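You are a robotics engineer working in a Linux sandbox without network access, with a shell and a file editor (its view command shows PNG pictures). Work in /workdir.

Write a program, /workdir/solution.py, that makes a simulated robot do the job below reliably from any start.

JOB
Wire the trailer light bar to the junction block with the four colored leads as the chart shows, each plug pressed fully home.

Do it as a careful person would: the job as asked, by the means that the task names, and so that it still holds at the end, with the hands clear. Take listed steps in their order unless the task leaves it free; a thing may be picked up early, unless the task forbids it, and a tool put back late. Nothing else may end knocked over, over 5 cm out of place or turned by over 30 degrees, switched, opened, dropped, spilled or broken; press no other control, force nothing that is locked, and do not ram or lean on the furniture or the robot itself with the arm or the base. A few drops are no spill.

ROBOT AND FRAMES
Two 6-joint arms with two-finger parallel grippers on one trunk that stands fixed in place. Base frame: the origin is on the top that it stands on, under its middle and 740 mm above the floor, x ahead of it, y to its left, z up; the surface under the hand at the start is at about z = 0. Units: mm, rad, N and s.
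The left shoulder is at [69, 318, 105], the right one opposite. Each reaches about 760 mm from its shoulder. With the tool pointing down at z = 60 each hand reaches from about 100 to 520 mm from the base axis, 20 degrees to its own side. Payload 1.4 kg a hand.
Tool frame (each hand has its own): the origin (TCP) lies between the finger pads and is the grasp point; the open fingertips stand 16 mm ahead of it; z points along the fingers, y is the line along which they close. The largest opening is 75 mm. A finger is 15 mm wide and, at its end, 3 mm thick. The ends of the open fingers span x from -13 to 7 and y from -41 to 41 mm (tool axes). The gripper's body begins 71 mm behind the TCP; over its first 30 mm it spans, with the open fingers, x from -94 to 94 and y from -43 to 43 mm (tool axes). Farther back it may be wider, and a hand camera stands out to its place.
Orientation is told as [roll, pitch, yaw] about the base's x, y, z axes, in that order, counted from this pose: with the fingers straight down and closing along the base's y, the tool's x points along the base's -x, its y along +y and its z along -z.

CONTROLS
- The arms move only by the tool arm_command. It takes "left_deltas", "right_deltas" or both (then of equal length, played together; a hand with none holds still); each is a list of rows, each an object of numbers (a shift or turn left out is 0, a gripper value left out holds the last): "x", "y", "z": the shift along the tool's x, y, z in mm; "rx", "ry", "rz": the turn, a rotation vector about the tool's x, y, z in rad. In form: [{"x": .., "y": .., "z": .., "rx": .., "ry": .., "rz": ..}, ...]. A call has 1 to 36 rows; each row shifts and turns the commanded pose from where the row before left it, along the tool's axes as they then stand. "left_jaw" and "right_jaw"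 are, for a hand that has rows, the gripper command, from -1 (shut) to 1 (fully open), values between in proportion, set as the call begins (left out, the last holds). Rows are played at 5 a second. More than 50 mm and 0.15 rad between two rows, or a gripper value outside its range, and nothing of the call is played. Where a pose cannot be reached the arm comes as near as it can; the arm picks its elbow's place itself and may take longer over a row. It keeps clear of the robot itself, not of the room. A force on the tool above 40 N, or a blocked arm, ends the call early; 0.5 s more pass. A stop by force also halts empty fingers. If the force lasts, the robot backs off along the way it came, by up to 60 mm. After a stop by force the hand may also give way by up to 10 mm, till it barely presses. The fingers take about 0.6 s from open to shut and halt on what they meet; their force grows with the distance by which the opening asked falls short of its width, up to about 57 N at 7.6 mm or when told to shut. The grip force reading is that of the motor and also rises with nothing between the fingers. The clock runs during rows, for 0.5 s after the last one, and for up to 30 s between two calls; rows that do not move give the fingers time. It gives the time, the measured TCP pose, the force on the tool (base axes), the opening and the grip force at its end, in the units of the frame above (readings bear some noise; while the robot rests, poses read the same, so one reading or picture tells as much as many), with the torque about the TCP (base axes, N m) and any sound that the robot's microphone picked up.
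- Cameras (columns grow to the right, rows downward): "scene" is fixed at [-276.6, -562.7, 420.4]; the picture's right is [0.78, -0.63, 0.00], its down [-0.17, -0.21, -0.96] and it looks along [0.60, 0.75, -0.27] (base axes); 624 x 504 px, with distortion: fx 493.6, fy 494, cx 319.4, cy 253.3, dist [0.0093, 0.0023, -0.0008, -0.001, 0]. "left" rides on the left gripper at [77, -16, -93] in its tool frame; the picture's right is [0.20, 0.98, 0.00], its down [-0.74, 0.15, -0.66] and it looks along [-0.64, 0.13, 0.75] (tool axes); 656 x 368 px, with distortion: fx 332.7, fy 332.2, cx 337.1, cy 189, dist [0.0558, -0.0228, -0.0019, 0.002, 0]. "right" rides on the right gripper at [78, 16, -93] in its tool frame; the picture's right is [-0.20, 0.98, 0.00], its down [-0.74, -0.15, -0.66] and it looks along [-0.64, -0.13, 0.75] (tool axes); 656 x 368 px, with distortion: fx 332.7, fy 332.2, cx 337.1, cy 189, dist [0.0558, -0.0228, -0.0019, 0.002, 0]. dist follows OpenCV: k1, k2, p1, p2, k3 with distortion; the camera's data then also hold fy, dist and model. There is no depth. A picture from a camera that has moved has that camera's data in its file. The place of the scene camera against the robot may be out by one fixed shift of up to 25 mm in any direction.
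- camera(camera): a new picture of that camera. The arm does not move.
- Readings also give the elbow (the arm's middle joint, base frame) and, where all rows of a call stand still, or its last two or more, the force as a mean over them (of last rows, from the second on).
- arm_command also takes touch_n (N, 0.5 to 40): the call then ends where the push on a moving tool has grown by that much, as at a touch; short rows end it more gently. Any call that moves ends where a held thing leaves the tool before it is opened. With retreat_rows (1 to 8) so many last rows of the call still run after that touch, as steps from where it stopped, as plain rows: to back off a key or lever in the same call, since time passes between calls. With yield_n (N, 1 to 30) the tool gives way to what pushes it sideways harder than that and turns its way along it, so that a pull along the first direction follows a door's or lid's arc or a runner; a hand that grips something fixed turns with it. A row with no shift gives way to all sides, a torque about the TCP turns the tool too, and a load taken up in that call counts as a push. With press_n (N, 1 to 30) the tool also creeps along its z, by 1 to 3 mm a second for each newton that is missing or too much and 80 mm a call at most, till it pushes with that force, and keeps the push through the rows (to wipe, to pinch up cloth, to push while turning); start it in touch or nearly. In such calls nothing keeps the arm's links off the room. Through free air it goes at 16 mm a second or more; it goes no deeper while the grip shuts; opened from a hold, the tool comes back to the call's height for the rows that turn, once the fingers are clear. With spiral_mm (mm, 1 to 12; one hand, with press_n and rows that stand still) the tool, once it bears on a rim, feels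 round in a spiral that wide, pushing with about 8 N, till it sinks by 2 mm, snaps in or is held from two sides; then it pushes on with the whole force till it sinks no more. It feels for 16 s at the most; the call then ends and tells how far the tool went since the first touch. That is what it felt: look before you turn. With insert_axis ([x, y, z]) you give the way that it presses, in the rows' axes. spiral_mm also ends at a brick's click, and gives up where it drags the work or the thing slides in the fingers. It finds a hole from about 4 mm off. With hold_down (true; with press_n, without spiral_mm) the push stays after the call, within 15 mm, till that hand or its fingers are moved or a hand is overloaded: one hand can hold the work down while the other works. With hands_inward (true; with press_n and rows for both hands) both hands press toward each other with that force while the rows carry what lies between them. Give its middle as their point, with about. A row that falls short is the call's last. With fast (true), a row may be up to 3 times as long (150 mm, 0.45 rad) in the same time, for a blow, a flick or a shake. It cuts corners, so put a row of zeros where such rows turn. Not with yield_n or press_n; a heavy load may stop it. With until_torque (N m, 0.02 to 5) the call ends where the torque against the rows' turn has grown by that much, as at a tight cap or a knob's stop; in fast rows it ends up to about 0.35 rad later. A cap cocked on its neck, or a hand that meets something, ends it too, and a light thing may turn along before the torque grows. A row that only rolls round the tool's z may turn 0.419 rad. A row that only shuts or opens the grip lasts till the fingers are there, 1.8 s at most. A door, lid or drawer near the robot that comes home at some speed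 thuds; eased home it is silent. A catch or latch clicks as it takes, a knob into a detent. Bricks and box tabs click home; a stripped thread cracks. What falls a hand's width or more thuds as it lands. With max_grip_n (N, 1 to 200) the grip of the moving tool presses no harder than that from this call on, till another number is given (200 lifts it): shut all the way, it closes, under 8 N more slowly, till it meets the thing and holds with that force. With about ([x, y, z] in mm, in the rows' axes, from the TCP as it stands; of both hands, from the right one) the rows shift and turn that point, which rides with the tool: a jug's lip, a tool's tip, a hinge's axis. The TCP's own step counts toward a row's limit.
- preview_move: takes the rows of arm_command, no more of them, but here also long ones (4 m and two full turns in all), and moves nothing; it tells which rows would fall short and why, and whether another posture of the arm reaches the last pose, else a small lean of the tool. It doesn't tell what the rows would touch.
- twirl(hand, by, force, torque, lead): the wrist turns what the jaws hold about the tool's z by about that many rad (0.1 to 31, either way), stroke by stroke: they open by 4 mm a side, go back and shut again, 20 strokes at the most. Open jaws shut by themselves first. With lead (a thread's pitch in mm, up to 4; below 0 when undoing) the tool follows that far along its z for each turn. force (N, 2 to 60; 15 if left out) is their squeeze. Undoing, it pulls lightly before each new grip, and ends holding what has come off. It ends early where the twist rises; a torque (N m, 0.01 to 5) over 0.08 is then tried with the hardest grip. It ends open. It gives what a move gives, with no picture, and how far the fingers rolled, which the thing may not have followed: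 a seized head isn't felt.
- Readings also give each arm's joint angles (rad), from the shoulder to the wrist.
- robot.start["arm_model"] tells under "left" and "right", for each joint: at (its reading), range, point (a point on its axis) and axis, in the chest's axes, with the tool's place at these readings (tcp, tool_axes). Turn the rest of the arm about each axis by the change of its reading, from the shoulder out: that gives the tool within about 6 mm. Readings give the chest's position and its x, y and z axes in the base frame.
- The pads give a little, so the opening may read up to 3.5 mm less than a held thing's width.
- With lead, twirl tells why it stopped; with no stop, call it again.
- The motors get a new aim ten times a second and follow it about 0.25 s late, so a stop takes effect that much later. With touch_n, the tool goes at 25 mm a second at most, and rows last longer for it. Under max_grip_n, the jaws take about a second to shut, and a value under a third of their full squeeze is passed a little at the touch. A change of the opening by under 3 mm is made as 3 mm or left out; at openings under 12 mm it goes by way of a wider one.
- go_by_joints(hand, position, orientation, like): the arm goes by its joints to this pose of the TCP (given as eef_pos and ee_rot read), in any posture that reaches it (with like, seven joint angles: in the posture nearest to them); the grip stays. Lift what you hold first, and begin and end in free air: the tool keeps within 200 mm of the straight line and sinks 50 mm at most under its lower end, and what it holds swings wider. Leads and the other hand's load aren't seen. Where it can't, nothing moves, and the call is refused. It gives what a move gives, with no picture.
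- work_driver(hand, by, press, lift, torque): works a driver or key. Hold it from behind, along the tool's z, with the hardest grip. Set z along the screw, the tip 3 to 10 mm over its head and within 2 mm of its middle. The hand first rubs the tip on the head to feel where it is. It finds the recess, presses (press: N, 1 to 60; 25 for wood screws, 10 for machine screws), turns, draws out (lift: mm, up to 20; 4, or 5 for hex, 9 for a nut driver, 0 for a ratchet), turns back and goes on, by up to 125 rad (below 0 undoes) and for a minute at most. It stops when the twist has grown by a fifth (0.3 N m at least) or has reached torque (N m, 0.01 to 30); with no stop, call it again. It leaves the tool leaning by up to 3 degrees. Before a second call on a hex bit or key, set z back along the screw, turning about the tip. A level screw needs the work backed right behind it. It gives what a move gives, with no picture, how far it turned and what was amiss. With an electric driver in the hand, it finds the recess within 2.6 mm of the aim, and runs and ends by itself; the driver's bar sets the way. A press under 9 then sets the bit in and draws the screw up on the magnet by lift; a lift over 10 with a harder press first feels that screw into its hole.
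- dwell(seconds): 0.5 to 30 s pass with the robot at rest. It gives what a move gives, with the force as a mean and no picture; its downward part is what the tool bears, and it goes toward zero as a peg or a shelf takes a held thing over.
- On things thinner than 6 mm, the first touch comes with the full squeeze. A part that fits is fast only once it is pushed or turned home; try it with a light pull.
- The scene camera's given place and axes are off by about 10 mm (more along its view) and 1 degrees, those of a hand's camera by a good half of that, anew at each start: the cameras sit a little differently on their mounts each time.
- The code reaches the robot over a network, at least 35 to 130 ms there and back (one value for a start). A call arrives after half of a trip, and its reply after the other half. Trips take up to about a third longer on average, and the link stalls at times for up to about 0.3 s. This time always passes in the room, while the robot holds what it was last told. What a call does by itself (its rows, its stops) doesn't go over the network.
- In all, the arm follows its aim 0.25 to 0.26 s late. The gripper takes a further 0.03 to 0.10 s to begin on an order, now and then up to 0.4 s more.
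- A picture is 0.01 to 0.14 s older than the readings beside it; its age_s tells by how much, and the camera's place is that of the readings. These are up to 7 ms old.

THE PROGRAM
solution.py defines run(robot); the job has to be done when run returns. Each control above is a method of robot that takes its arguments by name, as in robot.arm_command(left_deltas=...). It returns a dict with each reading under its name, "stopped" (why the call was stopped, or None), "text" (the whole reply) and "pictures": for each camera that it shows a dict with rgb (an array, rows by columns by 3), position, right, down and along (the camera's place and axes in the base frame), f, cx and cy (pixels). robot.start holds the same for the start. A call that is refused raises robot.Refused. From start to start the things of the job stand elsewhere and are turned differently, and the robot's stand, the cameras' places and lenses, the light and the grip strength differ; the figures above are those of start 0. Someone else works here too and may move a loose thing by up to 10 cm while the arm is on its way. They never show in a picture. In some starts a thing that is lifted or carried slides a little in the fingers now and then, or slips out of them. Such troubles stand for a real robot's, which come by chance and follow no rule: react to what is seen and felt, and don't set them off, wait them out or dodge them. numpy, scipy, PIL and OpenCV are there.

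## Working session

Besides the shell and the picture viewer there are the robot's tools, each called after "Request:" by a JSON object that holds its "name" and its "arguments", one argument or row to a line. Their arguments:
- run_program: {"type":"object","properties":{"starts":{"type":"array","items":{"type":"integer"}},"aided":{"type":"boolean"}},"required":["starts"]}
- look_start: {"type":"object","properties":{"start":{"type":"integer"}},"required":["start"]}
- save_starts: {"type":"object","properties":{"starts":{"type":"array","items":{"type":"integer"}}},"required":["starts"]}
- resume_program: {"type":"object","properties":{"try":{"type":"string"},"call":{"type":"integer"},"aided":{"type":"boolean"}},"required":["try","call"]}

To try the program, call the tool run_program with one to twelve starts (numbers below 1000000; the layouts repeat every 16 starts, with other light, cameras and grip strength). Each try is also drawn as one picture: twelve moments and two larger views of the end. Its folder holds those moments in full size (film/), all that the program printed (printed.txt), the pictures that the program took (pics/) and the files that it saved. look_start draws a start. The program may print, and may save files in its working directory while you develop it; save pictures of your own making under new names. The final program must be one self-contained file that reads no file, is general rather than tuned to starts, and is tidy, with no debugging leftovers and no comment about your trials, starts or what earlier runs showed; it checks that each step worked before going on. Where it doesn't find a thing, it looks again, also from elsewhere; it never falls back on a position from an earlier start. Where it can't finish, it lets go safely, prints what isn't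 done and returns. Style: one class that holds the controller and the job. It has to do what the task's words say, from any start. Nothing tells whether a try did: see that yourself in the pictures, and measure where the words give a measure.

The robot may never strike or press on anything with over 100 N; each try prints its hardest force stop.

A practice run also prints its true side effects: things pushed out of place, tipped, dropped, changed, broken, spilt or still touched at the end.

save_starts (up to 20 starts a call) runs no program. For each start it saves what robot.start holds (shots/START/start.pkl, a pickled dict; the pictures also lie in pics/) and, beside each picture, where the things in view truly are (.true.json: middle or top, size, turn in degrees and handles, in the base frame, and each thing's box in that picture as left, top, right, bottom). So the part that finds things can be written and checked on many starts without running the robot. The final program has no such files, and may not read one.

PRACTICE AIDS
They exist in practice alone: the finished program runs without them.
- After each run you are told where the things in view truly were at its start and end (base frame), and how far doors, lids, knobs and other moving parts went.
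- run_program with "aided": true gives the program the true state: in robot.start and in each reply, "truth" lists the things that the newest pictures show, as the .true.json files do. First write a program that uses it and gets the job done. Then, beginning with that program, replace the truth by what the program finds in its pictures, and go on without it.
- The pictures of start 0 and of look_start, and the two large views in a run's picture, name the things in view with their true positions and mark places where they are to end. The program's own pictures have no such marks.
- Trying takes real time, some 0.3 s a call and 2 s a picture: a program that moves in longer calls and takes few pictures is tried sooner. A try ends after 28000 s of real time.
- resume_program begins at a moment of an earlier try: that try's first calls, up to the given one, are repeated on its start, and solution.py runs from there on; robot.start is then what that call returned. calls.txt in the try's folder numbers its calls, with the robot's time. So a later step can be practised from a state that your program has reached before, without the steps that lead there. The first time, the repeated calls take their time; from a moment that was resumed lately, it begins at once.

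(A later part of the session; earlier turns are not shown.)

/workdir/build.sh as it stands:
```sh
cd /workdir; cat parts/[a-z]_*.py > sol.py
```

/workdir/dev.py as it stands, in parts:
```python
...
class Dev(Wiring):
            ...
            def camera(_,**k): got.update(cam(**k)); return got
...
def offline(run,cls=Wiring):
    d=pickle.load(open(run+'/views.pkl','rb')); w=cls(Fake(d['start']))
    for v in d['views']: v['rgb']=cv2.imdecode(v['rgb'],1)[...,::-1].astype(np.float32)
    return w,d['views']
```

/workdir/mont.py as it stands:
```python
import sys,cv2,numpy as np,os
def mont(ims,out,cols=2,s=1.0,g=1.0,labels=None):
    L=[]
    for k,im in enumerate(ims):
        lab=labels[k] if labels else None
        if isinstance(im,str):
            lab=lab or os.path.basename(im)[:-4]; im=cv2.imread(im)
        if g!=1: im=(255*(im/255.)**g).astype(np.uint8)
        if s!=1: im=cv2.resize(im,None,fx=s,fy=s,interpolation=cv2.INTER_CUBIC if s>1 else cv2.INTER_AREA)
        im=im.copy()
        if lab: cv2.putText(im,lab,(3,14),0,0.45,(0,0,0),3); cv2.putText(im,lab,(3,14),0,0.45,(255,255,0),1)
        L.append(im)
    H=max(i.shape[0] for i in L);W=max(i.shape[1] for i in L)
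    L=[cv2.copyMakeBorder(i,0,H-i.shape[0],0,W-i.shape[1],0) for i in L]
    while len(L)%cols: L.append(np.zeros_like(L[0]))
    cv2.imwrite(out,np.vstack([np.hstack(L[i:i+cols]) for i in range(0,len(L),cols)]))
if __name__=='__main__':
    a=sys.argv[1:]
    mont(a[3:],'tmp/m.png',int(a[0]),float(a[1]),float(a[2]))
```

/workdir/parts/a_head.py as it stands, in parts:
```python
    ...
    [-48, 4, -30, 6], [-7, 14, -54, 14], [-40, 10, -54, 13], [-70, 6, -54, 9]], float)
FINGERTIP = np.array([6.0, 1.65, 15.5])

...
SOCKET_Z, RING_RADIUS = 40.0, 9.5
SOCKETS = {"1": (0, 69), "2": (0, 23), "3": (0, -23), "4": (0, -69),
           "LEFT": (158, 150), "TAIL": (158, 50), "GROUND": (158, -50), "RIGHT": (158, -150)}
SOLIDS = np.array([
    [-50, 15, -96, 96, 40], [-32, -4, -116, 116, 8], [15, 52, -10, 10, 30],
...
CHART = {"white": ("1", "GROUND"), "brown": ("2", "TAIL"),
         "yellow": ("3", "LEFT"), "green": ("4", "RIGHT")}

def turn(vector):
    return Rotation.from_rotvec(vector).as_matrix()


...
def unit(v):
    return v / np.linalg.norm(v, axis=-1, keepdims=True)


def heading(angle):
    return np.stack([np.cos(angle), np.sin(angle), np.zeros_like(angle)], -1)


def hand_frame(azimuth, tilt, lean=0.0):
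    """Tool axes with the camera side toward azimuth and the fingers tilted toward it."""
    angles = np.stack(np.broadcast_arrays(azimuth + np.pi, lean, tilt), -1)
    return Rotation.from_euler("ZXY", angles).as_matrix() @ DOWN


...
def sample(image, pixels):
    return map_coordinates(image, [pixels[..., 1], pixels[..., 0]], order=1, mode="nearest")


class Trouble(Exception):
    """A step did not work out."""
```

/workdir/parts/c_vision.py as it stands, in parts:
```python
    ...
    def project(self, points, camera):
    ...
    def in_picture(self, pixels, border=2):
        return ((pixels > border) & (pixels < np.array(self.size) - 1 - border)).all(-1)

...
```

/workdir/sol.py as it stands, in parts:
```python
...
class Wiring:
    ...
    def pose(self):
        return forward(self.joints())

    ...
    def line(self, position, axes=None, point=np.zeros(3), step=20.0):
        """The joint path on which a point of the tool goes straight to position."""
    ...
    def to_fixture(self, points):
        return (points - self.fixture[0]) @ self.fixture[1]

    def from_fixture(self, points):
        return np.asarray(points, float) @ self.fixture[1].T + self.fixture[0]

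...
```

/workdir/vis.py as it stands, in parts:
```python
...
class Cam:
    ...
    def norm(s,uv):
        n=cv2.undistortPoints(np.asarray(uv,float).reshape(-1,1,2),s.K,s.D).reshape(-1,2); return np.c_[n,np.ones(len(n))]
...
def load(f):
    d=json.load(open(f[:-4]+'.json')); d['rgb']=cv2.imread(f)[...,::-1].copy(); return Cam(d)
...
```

View /workdir/tmp/m.png

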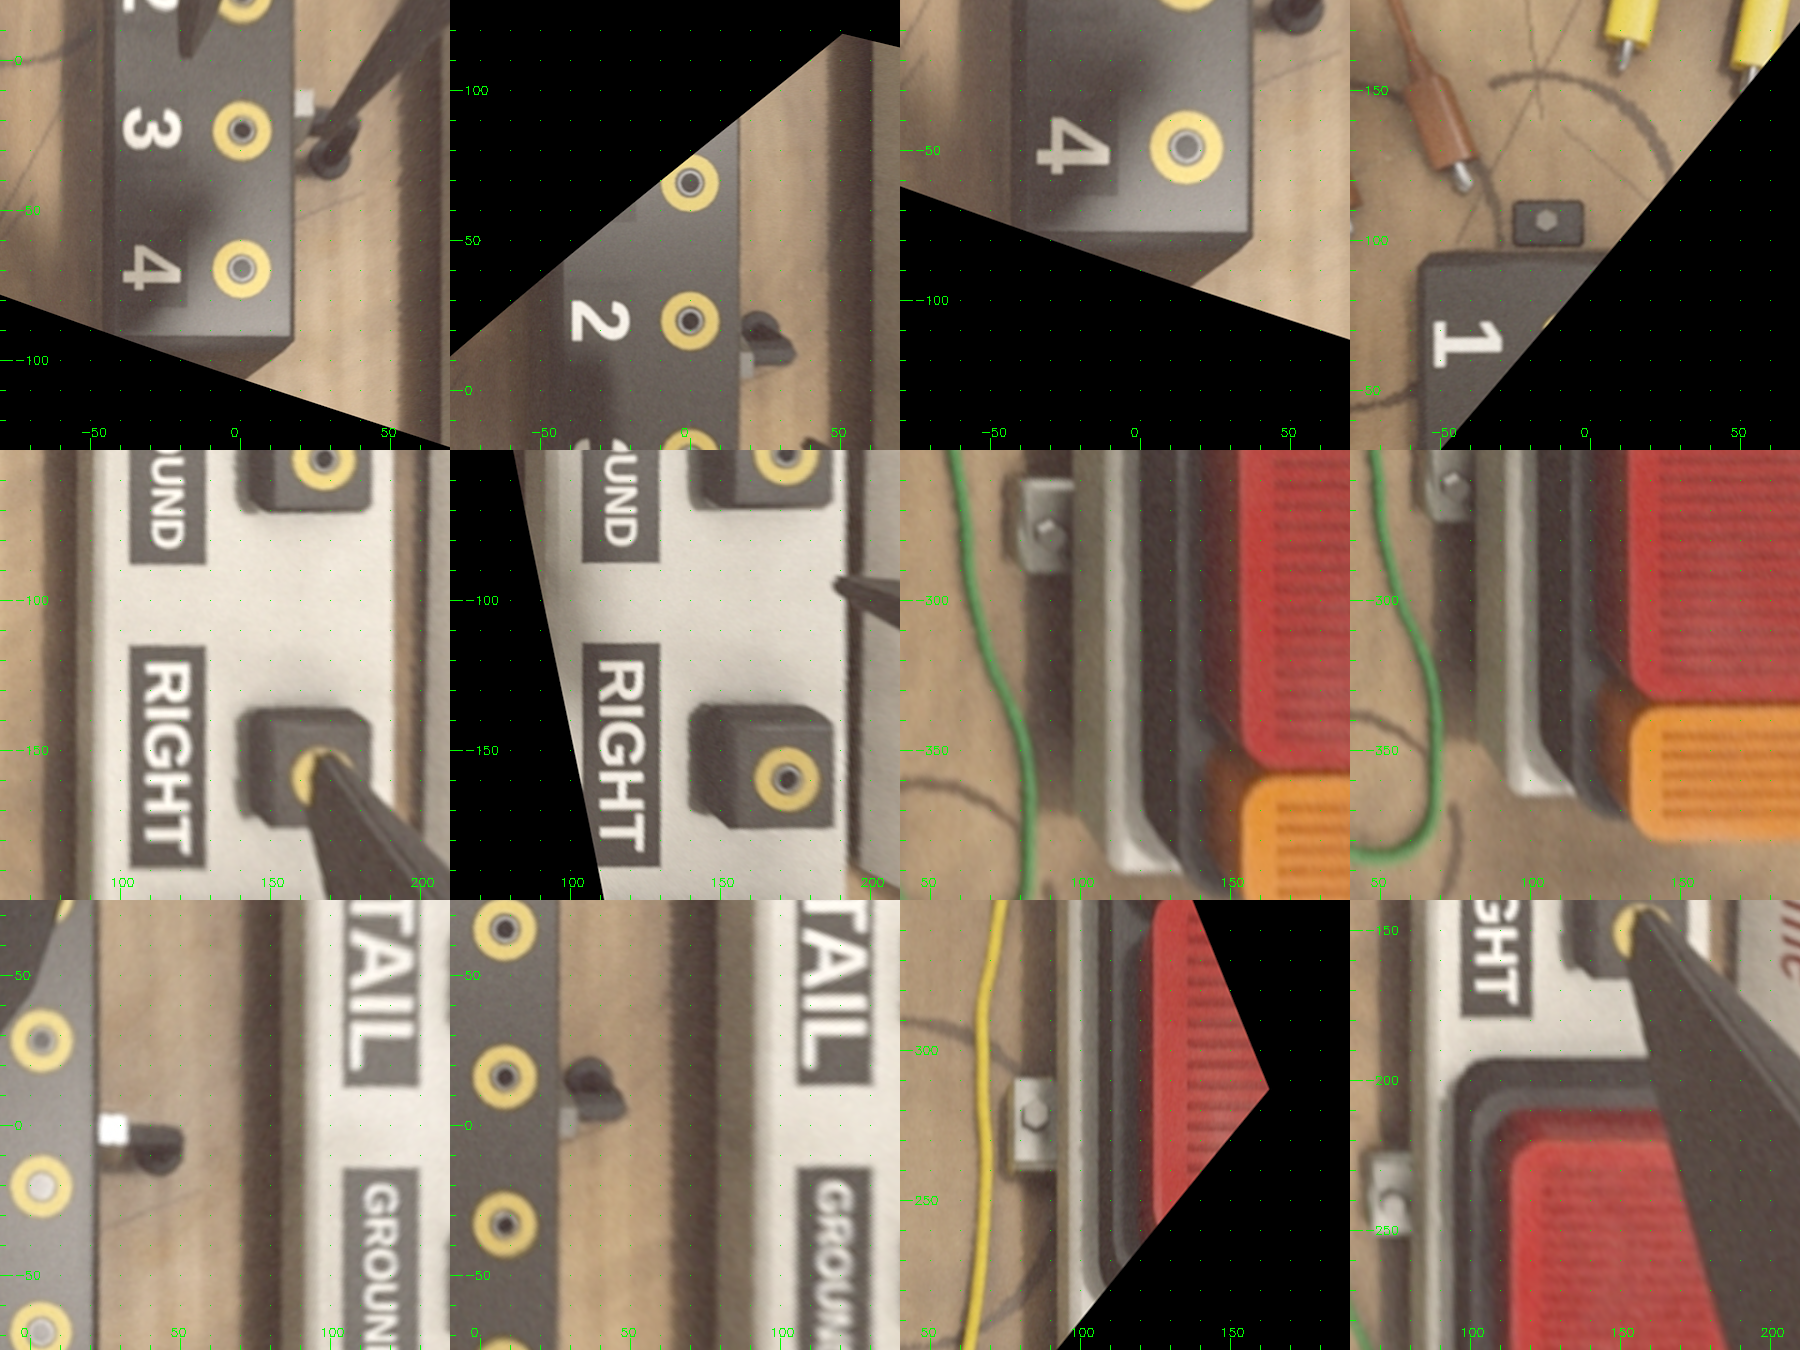

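```bash
cd /workdir && python - <<'E'
s=open('parts/a_head.py').read()
i=s.index('SOLIDS = '); j=s.index('CHART = ')
s=s[:i]+'''# Boxes (x from, x to, y from, y to, top): block, its tabs and feed cable, bar, socket boxes, lamps, feet, chart.
BLOCK_END = 93.0
SOLIDS = np.array([
    [-44, 18, -BLOCK_END, BLOCK_END, 40], [-25, -2, -113, 113, 7], [18, 52, -9, 9, 30],
    [90, 190, -365, 365, 26], [143, 173, -165, -135, 40], [143, 173, -65, -35, 40],
    [143, 173, 35, 65, 40], [143, 173, 135, 165, 40], [98, 185, 192, 362, 52], [98, 185, -362, -192, 52],
    [76, 90, 260, 292, 9], [76, 90, -292, -260, 9],
    [205, 450, -320, 320, 50], [230, 450, -320, 320, 140], [270, 450, -320, 320, 280]], float)
'''+s[j:]
open('parts/a_head.py','w').write(s)
E
sh build.sh
cat > t6.py <<'E'
from dev import *
from mont import mont
C=pickle.load(open('tmp/cal.pkl','rb'))
S={c:[] for c in ('white','brown','yellow','green','wood')}
for run in C:
    w,V=offline(run); w.offset,w.mount,w.fixture=C[run]; f=w.fixture[0]; sh=f-[259.5,270 if f[1]>245 else 220,0]
    W=[];Pp=[]
    for v in V:
        cam=w.camera(v); L=np.log(cv2.GaussianBlur(v['rgb'],(0,0),0.8)+1)
        for t in v['truth']:
            if 'plug' not in t['name']: continue
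            c=np.array(t['centre'])+sh; px=w.project(c+np.array([[a,b,0] for a in(-2,0,2) for b in(-2,0,2)]),cam)
            if not w.in_picture(px).all(): continue
            Pp.append((t['name'].split()[0],np.median([sample(L[...,k],px) for k in range(3)],1)))
        P=w.from_fixture([[a,b,0] for a in range(-150,-60,9) for b in range(-300,300,15)]); px=w.project(P,cam); ok=w.in_picture(px)&(px[:,1]<110)
        W+=list(np.array([sample(L[...,k],px[ok]) for k in range(3)]).T)
    W=np.array(W); ref=np.median(W,0); print(run[-2:],np.exp(ref).round(),(ref[0]-ref[1]).round(2),(ref[1]-ref[2]).round(2))
    for n,l in Pp: S[n].append(l-ref)
    S['wood']+=list((W-ref)[::6])
col=dict(white=(255,255,255),brown=(40,70,220),yellow=(0,255,255),green=(0,255,0),wood=(120,120,120))
ims=[np.zeros((600,600,3),np.uint8) for _ in range(3)]
for n in ('wood','white','brown','yellow','green'):
    for l in S[n]:
        a,b,c=l[0]-l[1],l[1]-l[2],l[1]
        for im,(x,y) in zip(ims,((a,b),(a,c),(b,c))): cv2.circle(im,(int(330+x*260),int(330-y*260)),1 if n=='wood' else 2,col[n],-1)
for im in ims:
    for k in np.arange(-1,1.1,.25): cv2.line(im,(int(330+k*260),0),(int(330+k*260),600),(50,50,50)); cv2.line(im,(0,int(330+k*260)),(600,int(330+k*260)),(50,50,50))
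mont(ims,'tmp/m.png',3)
E
python t6.py
```

```text
16 [152. 117.  84.] 0.26 0.33
17 [130. 100.  71.] 0.26 0.35
18 [128.  98.  69.] 0.27 0.35
19 [118.  93.  66.] 0.24 0.34
20 [132. 101.  73.] 0.26 0.33
21 [130.  98.  70.] 0.28 0.34
22 [137. 112.  82.] 0.2 0.32
23 [146. 110.  78.] 0.28 0.35
24 [123. 100.  74.] 0.21 0.3
25 [126.  98.  72.] 0.25 0.32
26 [148. 112.  81.] 0.28 0.33
27 [121.  92.  65.] 0.27 0.34
28 [124.  96.  70.] 0.25 0.31
29 [143. 104.  72.] 0.31 0.37
30 [129. 100.  73.] 0.25 0.31
31 [118.  92.  68.] 0.24 0.31
```

View /workdir/tmp/m.png

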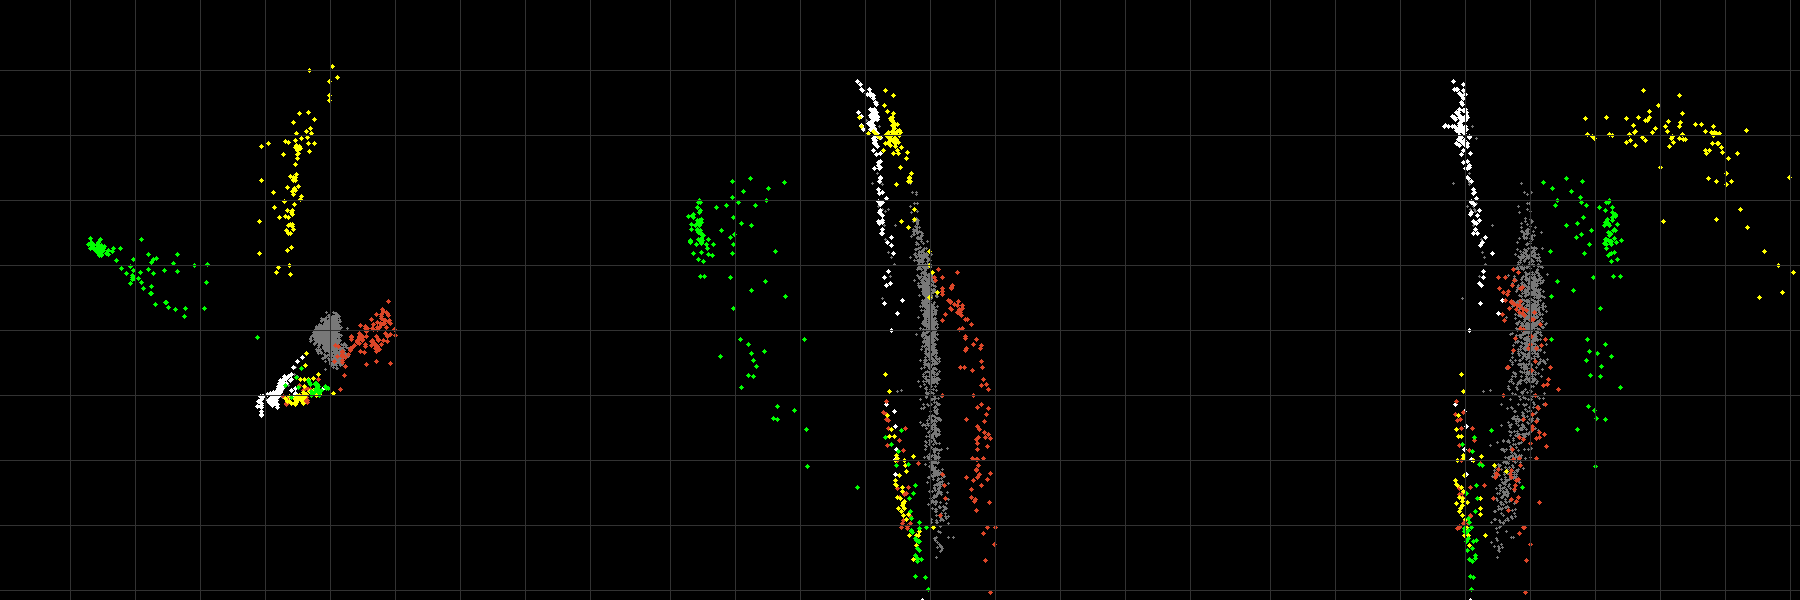

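```bash
cd /workdir && python - <<'E'
s=open('parts/a_head.py').read()
s=s.replace('''

def turn(vector):''','''

# A plug, in its own frame (origin in the middle of the body, z toward the pin), as convex parts.
PIN_TIP, SHOULDER_Z = 24.0, 14.0
ROUND = np.array([[np.cos(a), np.sin(a)] for a in np.arange(12) * np.pi / 6])
SQUARE = np.array([[a * x, b * y] for x, y in ((7, 5.7), (5.7, 7)) for a in (-1, 1) for b in (-1, 1)])
PLUG = [np.array([[x, y, z] for outline, z in part for x, y in outline]) for part in (
    ((SQUARE, SHOULDER_Z), (SQUARE, -14)), ((4.4 * ROUND, -14), (2.6 * ROUND, -24)),
    ((2.2 * ROUND, -24), (2.2 * ROUND, -34)), ((2.5 * ROUND, SHOULDER_Z), (2.5 * ROUND, PIN_TIP - 0.7)))]


def turn(vector):''',1)
s=s.replace('''FINGERTIP = ''','''FINGER_SECTIONS = np.array([[[6, 0, 16], [6, 3, 16], [-6, 3, 16], [-6, 0, 16]],
                            [[7, 0, -8], [7, 8, -8], [-28, 4, -8], [-28, 0, -8]],
                            [[8, 0, -52], [8, 29, -52], [-80, 8, -52], [-80, 0, -52]],
                            [[8, 0, -70], [8, 29, -70], [-80, 8, -70], [-80, 0, -70]]], float)
FINGERTIP = ''')
s=s.replace('''class Trouble''','''def ramp(value, zero, one):
    return np.clip((value - zero) / (one - zero), 0, 1)


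def hull_distance(corners, pixels):
    """Signed distance of pixels from the convex hull of corners, negative inside."""
    hull = corners[cv2.convexHull(corners.astype(np.float32), returnPoints=False)[:, 0]]
    normals = unit(np.roll(hull, -1, 0) - hull + 1e-9)[:, ::-1] * [1, -1]
    return (pixels @ normals.T - (normals * hull).sum(1)).max(-1)


class Trouble''')
open('parts/a_head.py','w').write(s)
E
cat > parts/d_plugs.py <<'E'
    # ---------------------------------------------------------- seeing plugs

    def learn_bench(self, views):
        """The bench's colour, against which the leads' colours are judged."""
        points = self.from_fixture([[u, v, 0] for u in range(-140, -60, 8) for v in range(-280, 280, 8)])
        colours = []
        for view in views:
            pixels = self.project(points, self.camera(view))
            u, v = pixels[self.in_picture(pixels)].astype(int).T
            colours.append(view["rgb"][v, u][self.finger_mask(view)[v, u] == 0])
        self.bench = np.median(np.log(np.vstack(colours) + 1), 0)

    def likeness(self, view, colour):
        """How much each pixel looks like a lead of that colour, from 0 to 1."""
        logs = np.log(cv2.GaussianBlur(view["rgb"], (0, 0), 0.8) + 1) - self.bench
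        red, warm, light = logs[..., 0] - logs[..., 1], logs[..., 1] - logs[..., 2], logs[..., 1]
        if colour == "green":
            like = ramp(red + 0.3 * np.maximum(warm - 0.3, 0), -0.22, -0.45) * ramp(warm - red, 0.15, 0.35)
        elif colour == "yellow":
            like = ramp(warm - 0.7 * red, 0.12, 0.4) * ramp(red, -0.45, -0.32) * ramp(red, 0.25, 0.12)
        elif colour == "brown":
            like = ramp(red - 0.35 * warm + 0.05 * light, 0.04, 0.11) * ramp(red, 0.55, 0.4) * ramp(warm, 0.35, 0.2)
        else:
            like = (ramp(red + warm, -0.1, -0.26) * ramp(red, -0.4, -0.3) * ramp(warm, 0.1, 0)
                    * ramp(light, -0.35, 0.05))
        return like.astype(np.float32)

    def finger_mask(self, view, margin=2):
        mask = np.zeros(self.size[::-1], np.uint8)
        for side in (-1, 1):
            sections = (FINGER_SECTIONS + [0, view["opening"] / 2, 0]) * [1, side, 1]
            for pair in zip(sections, sections[1:]):
                corners = self.project(np.vstack(pair), self.mount)
                cv2.fillConvexPoly(mask, cv2.convexHull(np.round(corners).astype(np.int32)), 1)
        mask[-30:, self.size[0] // 4:] = 1
        return cv2.dilate(mask, np.ones((2 * margin + 1,) * 2))

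    def solid_mask(self, view, boxes):
        """The pixels that boxes of the fixture's frame cover."""
        mask, camera = np.zeros(self.size[::-1], np.uint8), self.camera(view)
        for u0, u1, v0, v1, top in boxes:
            cuts = np.linspace(v0, v1, int((v1 - v0) / 60) + 2)
            for ends in zip(cuts, cuts[1:]):
                corners = self.from_fixture([[u, v, z] for u in (u0, u1) for v in ends for z in (0, top)])
                if (unit(corners - camera[0]) @ camera[1][:, 2]).min() > 0.25:
                    pixels = np.round(self.project(corners, camera)).astype(np.int32)
                    cv2.fillConvexPoly(mask, cv2.convexHull(pixels), 1)
        return mask

    def surface(self, points):
        """The height of the bench or the fixture under points."""
        local = self.to_fixture(points)
        u, v = local[..., 0], local[..., 1]
        height = np.zeros(u.shape)
        for u0, u1, v0, v1, top in SOLIDS:
            height = np.maximum(height, top * ((u > u0) & (u < u1) & (v > v0) & (v < v1)))
        return height + self.fixture[0][2]

    def fit_plug(self, like, hidden, camera, pose_of, spread, widths=(2.0, 0.8)):
        """Fits a plug's outline to a likeness picture; pose_of turns the unknowns into its pose.

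        Gives the unknowns and the overlap of outline and picture, from 0 to 1.
        """
        def outline(x, pixels):
            centre, axes = pose_of(x)
            return [hull_distance(self.project(centre + part @ axes.T, camera), pixels) for part in PLUG]

        def errors(x):
            drawn = ramp(np.min(outline(x[:-1], pixels)[:3], 0) - x[-1], width * scale, -width * scale)
            return drawn - seen

        spread = np.append(spread, 0.5)
        x = np.zeros(len(spread))
        for width in widths:
            centre, axes = pose_of(x[:-1])
            scale = self.lens[0, 0] / max((centre - camera[0]) @ camera[1][:, 2], 60)
            corners = self.project(centre + np.vstack(PLUG) @ axes.T, camera)
            low = np.maximum(corners.min(0) - 6 * scale, 0).astype(int)
            high = np.minimum(corners.max(0) + 6 * scale, self.size).astype(int)
            stride = max(1, int(width * scale / 1.5))
            pixels = np.mgrid[low[0]:max(high[0], low[0]):stride, low[1]:max(high[1], low[1]):stride].reshape(2, -1).T
            parts = outline(x[:-1], pixels)
            near = (np.min(parts[:3], 0) < (3 + width) * scale) & (parts[3] > 0.5 * scale)
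            pixels = pixels[near & (hidden[pixels[:, 1], pixels[:, 0]] == 0)]
            if len(pixels) * stride ** 2 < 250 * scale ** 2:
                return x[:-1], 0.0
            seen = like[pixels[:, 1], pixels[:, 0]]
            for _ in range(5):
                e = errors(x)
                jacobian = np.stack([(errors(x + 0.01 * step) - e) / 0.01 for step in np.diag(spread)], 1)
                gain = 2.0 * stride ** 2
                x = x - spread * np.linalg.solve(gain * jacobian.T @ jacobian + np.eye(len(x)),
                                                 gain * jacobian.T @ e + x / spread)
        drawn = errors(x) + seen
        return x[:-1], np.minimum(drawn, seen).sum() / (np.maximum(drawn, seen).sum() + 1e-6)

    @staticmethod
    def lying(direction, pitch=0.0):
        """The axes of a plug that lies with its pin toward direction."""
        return hand_frame(direction, np.pi / 2 - pitch)

    def find_plugs(self, view, colour, near=None):
        """The loose plugs of a colour in a view, best first, each as (overlap, middle, direction of the pin)."""
        camera, like = self.camera(view), self.likeness(view, colour)
        seated = [(u - 10, u + 10, v - 10, v + 10, SOCKET_Z + 40) for u, v in map(SOCKETS.get, self.seated)]
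        hidden = self.finger_mask(view) | self.solid_mask(view, seated + list(SOLIDS[-3:]))
        if colour == "white":
            hidden |= self.solid_mask(view, SOLIDS[3:] + [-2, 2, -2, 2, 1])
        x, y = np.mgrid[-60:470:2, -250:780:2] if near is None else np.mgrid[-40:41:2, -40:41:2] + near[:2, None, None]
        points = np.stack([x, y, np.zeros(x.shape)], -1)
        points[..., 2] = self.surface(points) + 7
        pixels = self.project(points, camera)
        valid = self.in_picture(pixels) & (unit(points - camera[0])[..., 2] < -0.5)
        top = sample(cv2.GaussianBlur(like * (1 - hidden), (0, 0), 1), pixels) * valid
        core = cv2.GaussianBlur(top, (0, 0), 2.0)
        score = core - cv2.GaussianBlur(top, (0, 0), 8.0)
        peaks = np.argwhere((core > 0.55) & (score > 0.25) & (score == cv2.dilate(score, np.ones((9, 9)))))
        found = []
        for i, j in sorted(peaks, key=lambda p: -score[tuple(p)])[:8]:
            start = points[i, j]
            offsets = points[..., :2] - start[:2]
            weight = top * np.exp(-(offsets ** 2).sum(-1) / 500)
            axis = np.angle((weight * (offsets @ [1, 1j]) ** 2).sum()) / 2
            tries = []
            for direction in axis + np.array([0, np.pi, 0.8, np.pi + 0.8, -0.8, np.pi - 0.8]):
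                if len(tries) == 2 and max(t[0] for t in tries) > 0.78:
                    break
                (dx, dy, dz, swing, _), overlap = self.fit_plug(
                    like, hidden, camera, lambda x: (start + x[:3], self.lying(direction + x[3], x[4])),
                    [8, 8, 0.5, 0.4, 0.03], (3.0, 1.8, 0.8))
                tries.append((overlap, start + [dx, dy, dz], direction + swing))
            found.append(max(tries, key=lambda t: t[0]))
        plugs = []
        for plug in sorted(found, key=lambda t: -t[0]):
            shown = self.project(plug[1] + np.outer([-22, -10, 0, 12], heading(plug[2])), camera)
            whole = self.in_picture(shown).all() and not sample(hidden, shown).any()
            if whole and plug[0] > 0.5 and all(np.linalg.norm(plug[1] - other[1]) > 12 for other in plugs):
                plugs.append(plug)
        return plugs

E
sh build.sh
cat > t7.py <<'E'
from dev import *
from mont import mont
C=pickle.load(open('tmp/cal.pkl','rb')); good=[];bad=[];miss=[];T=0;n=0
def crop(w,v,c,d,txt):
    cam=w.camera(v); im=v['rgb'][...,::-1].astype(np.uint8); px=w.project(c,cam); M=np.array([[2,0,80-2*px[0]],[0,2,80-2*px[1]]]); im=cv2.warpAffine(im,M,(160,160))
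    if d is not None:
        for part in PLUG: cv2.polylines(im,[cv2.convexHull(((w.project(c+part@w.lying(d).T,cam)-px)*2+80).astype(np.int32))],True,(255,0,255))
    cv2.putText(im,txt,(2,12),0,.4,(255,255,0)); return im
for run in C:
    w,V=offline(run); w.offset,w.mount,w.fixture=C[run]; f=w.fixture[0]; sh=f-[259.5,270 if f[1]>245 else 220,0]; w.learn_bench(V)
    TR={(t['name'].split()[0],tuple(t['centre'])) for v in V for t in v['truth'] if 'plug' in t['name']}
    for k,v in enumerate(V):
        for col in CHART:
            t0=time.time(); P=w.find_plugs(v,col); T+=time.time()-t0;n+=1; tr=[np.array(c)+sh for nme,c in TR if nme==col]
            for o,c,d in P:
                e=min((c-t for t in tr),key=np.linalg.norm); okd=np.sin(d)*np.sign(f[1]-c[1])>0.6
                (good if np.linalg.norm(e)<7 and okd else bad).append((o,col,e,crop(w,v,c,d,f'{run[-2:]}.{k} {col[:2]} {o:.2f}')))
            for t in tr:
                cam=w.camera(v); px=w.project(t+np.array([[0,a,0] for a in(-25,0,25)]),cam)
                if w.in_picture(px,8).all() and not sample(w.finger_mask(v,8)|w.solid_mask(v,SOLIDS),px).any() and unit(t-cam[0])[2]<-.55 and all(np.linalg.norm(c-t)>7 for o,c,d in P): miss.append(crop(w,v,t,None,f'{run[-2:]}.{k} miss {col[:2]}'))
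print('time',T/n,len(good),len(bad),len(miss))
for col in CHART:
    G=[g for g in good if g[1]==col]; print(col,len(G),np.percentile([g[0] for g in G],[0,5,25,50,90]),np.std([g[2] for g in G],0),'bad',np.sort([g[0] for g in bad if g[1]==col])[::-1][:12])
mont([g[3] for g in sorted(bad,key=lambda g:-g[0])[:36]]+[g[3] for g in sorted(good,key=lambda g:g[0])[:24]]+miss[:24],'tmp/m.png',12)
E
time python t7.py
```

```text
time 0.5243169541160265 269 383 1
white 93 [0.727 0.802 0.856 0.886 0.926] [1.406 1.77  0.167] bad [0.954 0.95  0.927 0.924 0.898 0.883 0.883 0.882 0.859 0.854 0.853 0.851]
brown 59 [0.594 0.692 0.833 0.899 0.921] [1.607 1.435 0.174] bad [0.884 0.789 0.783 0.772 0.747 0.73  0.701 0.692 0.676 0.676 0.672 0.638]
yellow 53 [0.834 0.845 0.893 0.914 0.924] [1.64  1.207 0.31 ] bad [0.665 0.644 0.629 0.601 0.596 0.591 0.566 0.563 0.558 0.553 0.527 0.527]
green 64 [0.81  0.844 0.873 0.887 0.905] [1.411 1.029 0.1  ] bad [0.915 0.898 0.822 0.813 0.774 0.76  0.681 0.665 0.555 0.536 0.532 0.525]
real	5m5.954s
user	5m4.792s
sys	0m0.594s
```

View /workdir/tmp/m.png

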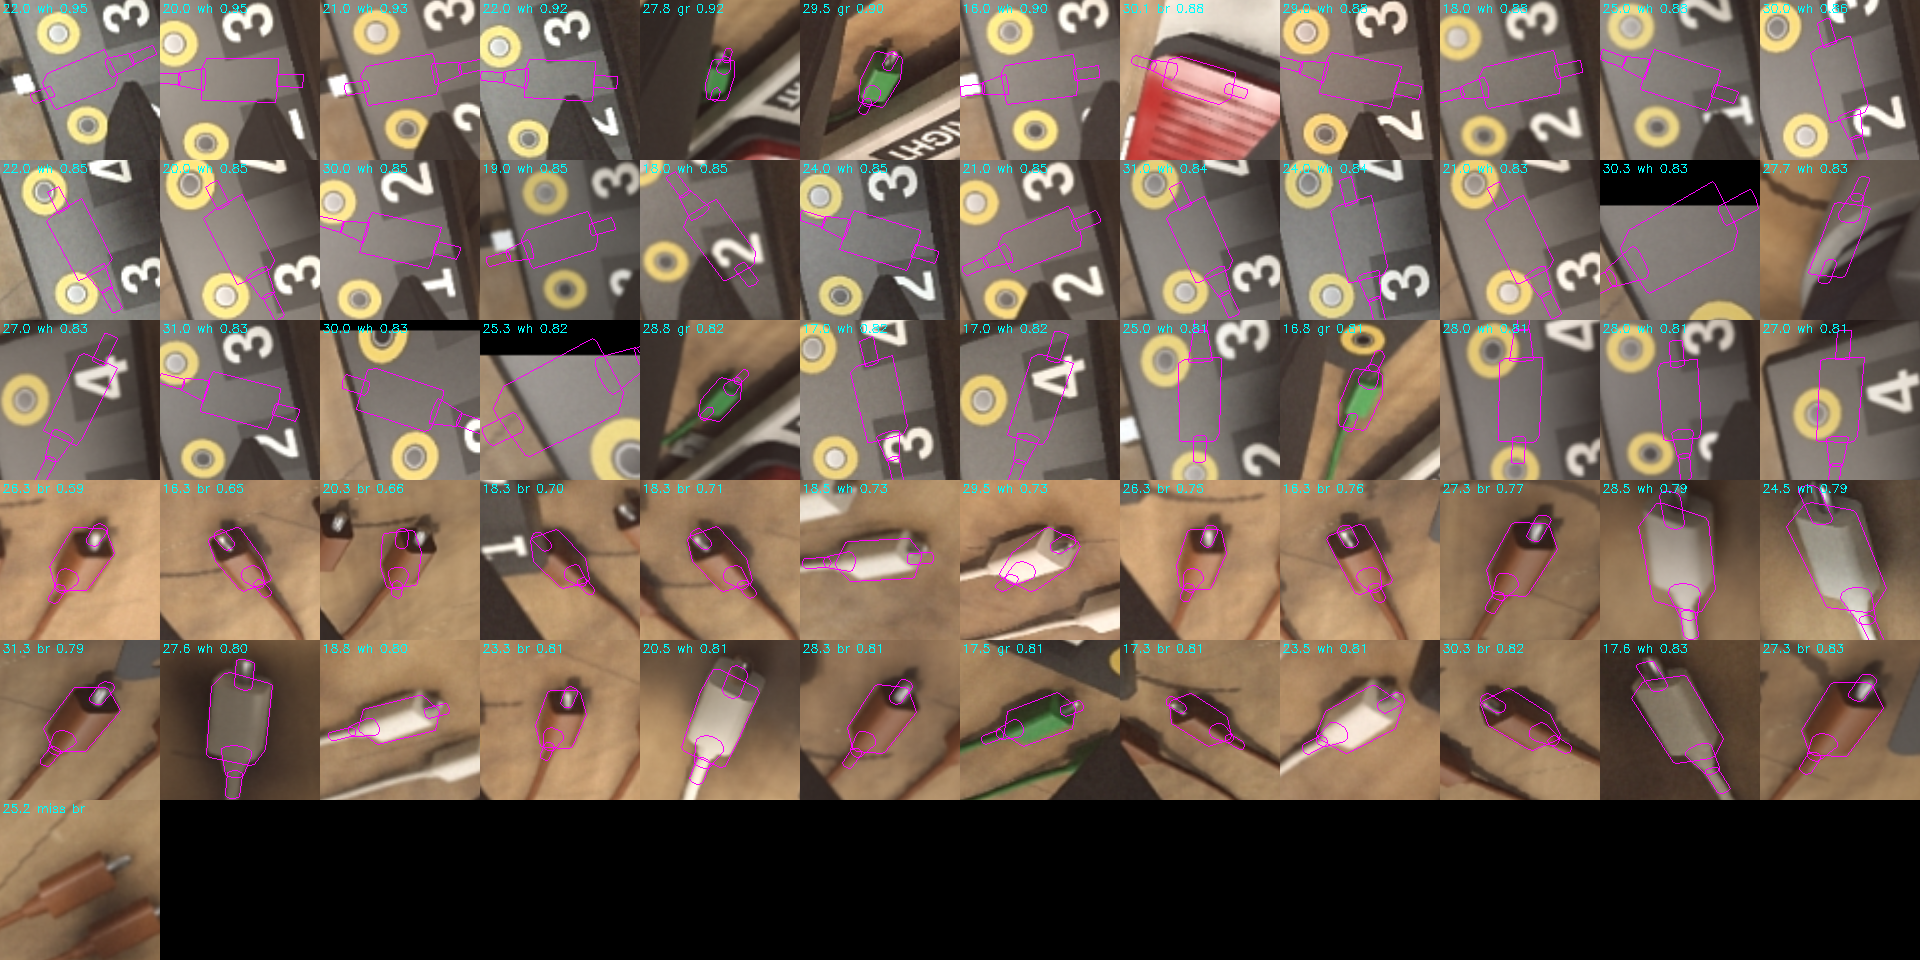

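```bash
cd /workdir && python - <<'E'
s=open('parts/d_plugs.py').read()
s=s.replace('''                x = x - spread * np.linalg.solve(gain * jacobian.T @ jacobian + np.eye(len(x)),
                                                 gain * jacobian.T @ e + x / spread)
''','''                step = np.linalg.solve(gain * jacobian.T @ jacobian + np.eye(len(x)), gain * jacobian.T @ e + x / spread)
                x = np.clip(x - spread * np.clip(step, -0.7, 0.7), -2.5 * spread, 2.5 * spread)
''').replace("np.append(spread, 0.5)","np.append(spread, 0.35)")
s=s.replace('''    def find_plugs(self, view, colour, near=None):
        """The loose plugs of a colour in a view, best first, each as (overlap, middle, direction of the pin)."""''','''    def find_plugs(self, view, colour, near=None, raised=False):
        """The plugs of a colour that lie on the bench, or on the fixture, as (overlap, middle, pin's direction)."""''')
s=s.replace('''        hidden = self.finger_mask(view) | self.solid_mask(view, seated + list(SOLIDS[-3:]))
        if colour == "white":
            hidden |= self.solid_mask(view, SOLIDS[3:] + [-2, 2, -2, 2, 1])
''','''        hidden = self.finger_mask(view) | self.solid_mask(view, seated + list(SOLIDS[-3:]))
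        if not raised:
            hidden |= self.solid_mask(view, SOLIDS[SOLIDS[:, 4] > 20] + [-1, 1, -1, 1, 1])
''')
s=s.replace('''        points[..., 2] = self.surface(points) + 7
        pixels = self.project(points, camera)
        valid = self.in_picture(pixels) & (unit(points - camera[0])[..., 2] < -0.5)
''','''        points[..., 2] = self.surface(points) + 7
        pixels = self.project(points, camera)
        valid = self.in_picture(pixels) & (unit(points - camera[0])[..., 2] < -0.55) & (np.hypot(x, y) > 60)
        valid &= (points[..., 2] > self.fixture[0][2] + 25) == raised
''')
open('parts/d_plugs.py','w').write(s)
E
sh build.sh; time python t7.py
```

```text
time 0.2099952387313048 242 15 7
white 92 [0.734 0.792 0.858 0.89  0.926] [1.388 1.701 0.202] bad [0.824 0.623 0.566 0.565 0.563 0.522]
brown 49 [0.705 0.805 0.891 0.904 0.923] [1.385 1.356 0.174] bad [0.681]
yellow 46 [0.84  0.866 0.897 0.91  0.921] [1.521 1.187 0.144] bad [0.638 0.596 0.513]
green 55 [0.808 0.85  0.873 0.887 0.905] [1.226 0.976 0.126] bad [0.63  0.542 0.531 0.521 0.518]
real	2m4.390s
user	2m3.452s
sys	0m0.744s
```

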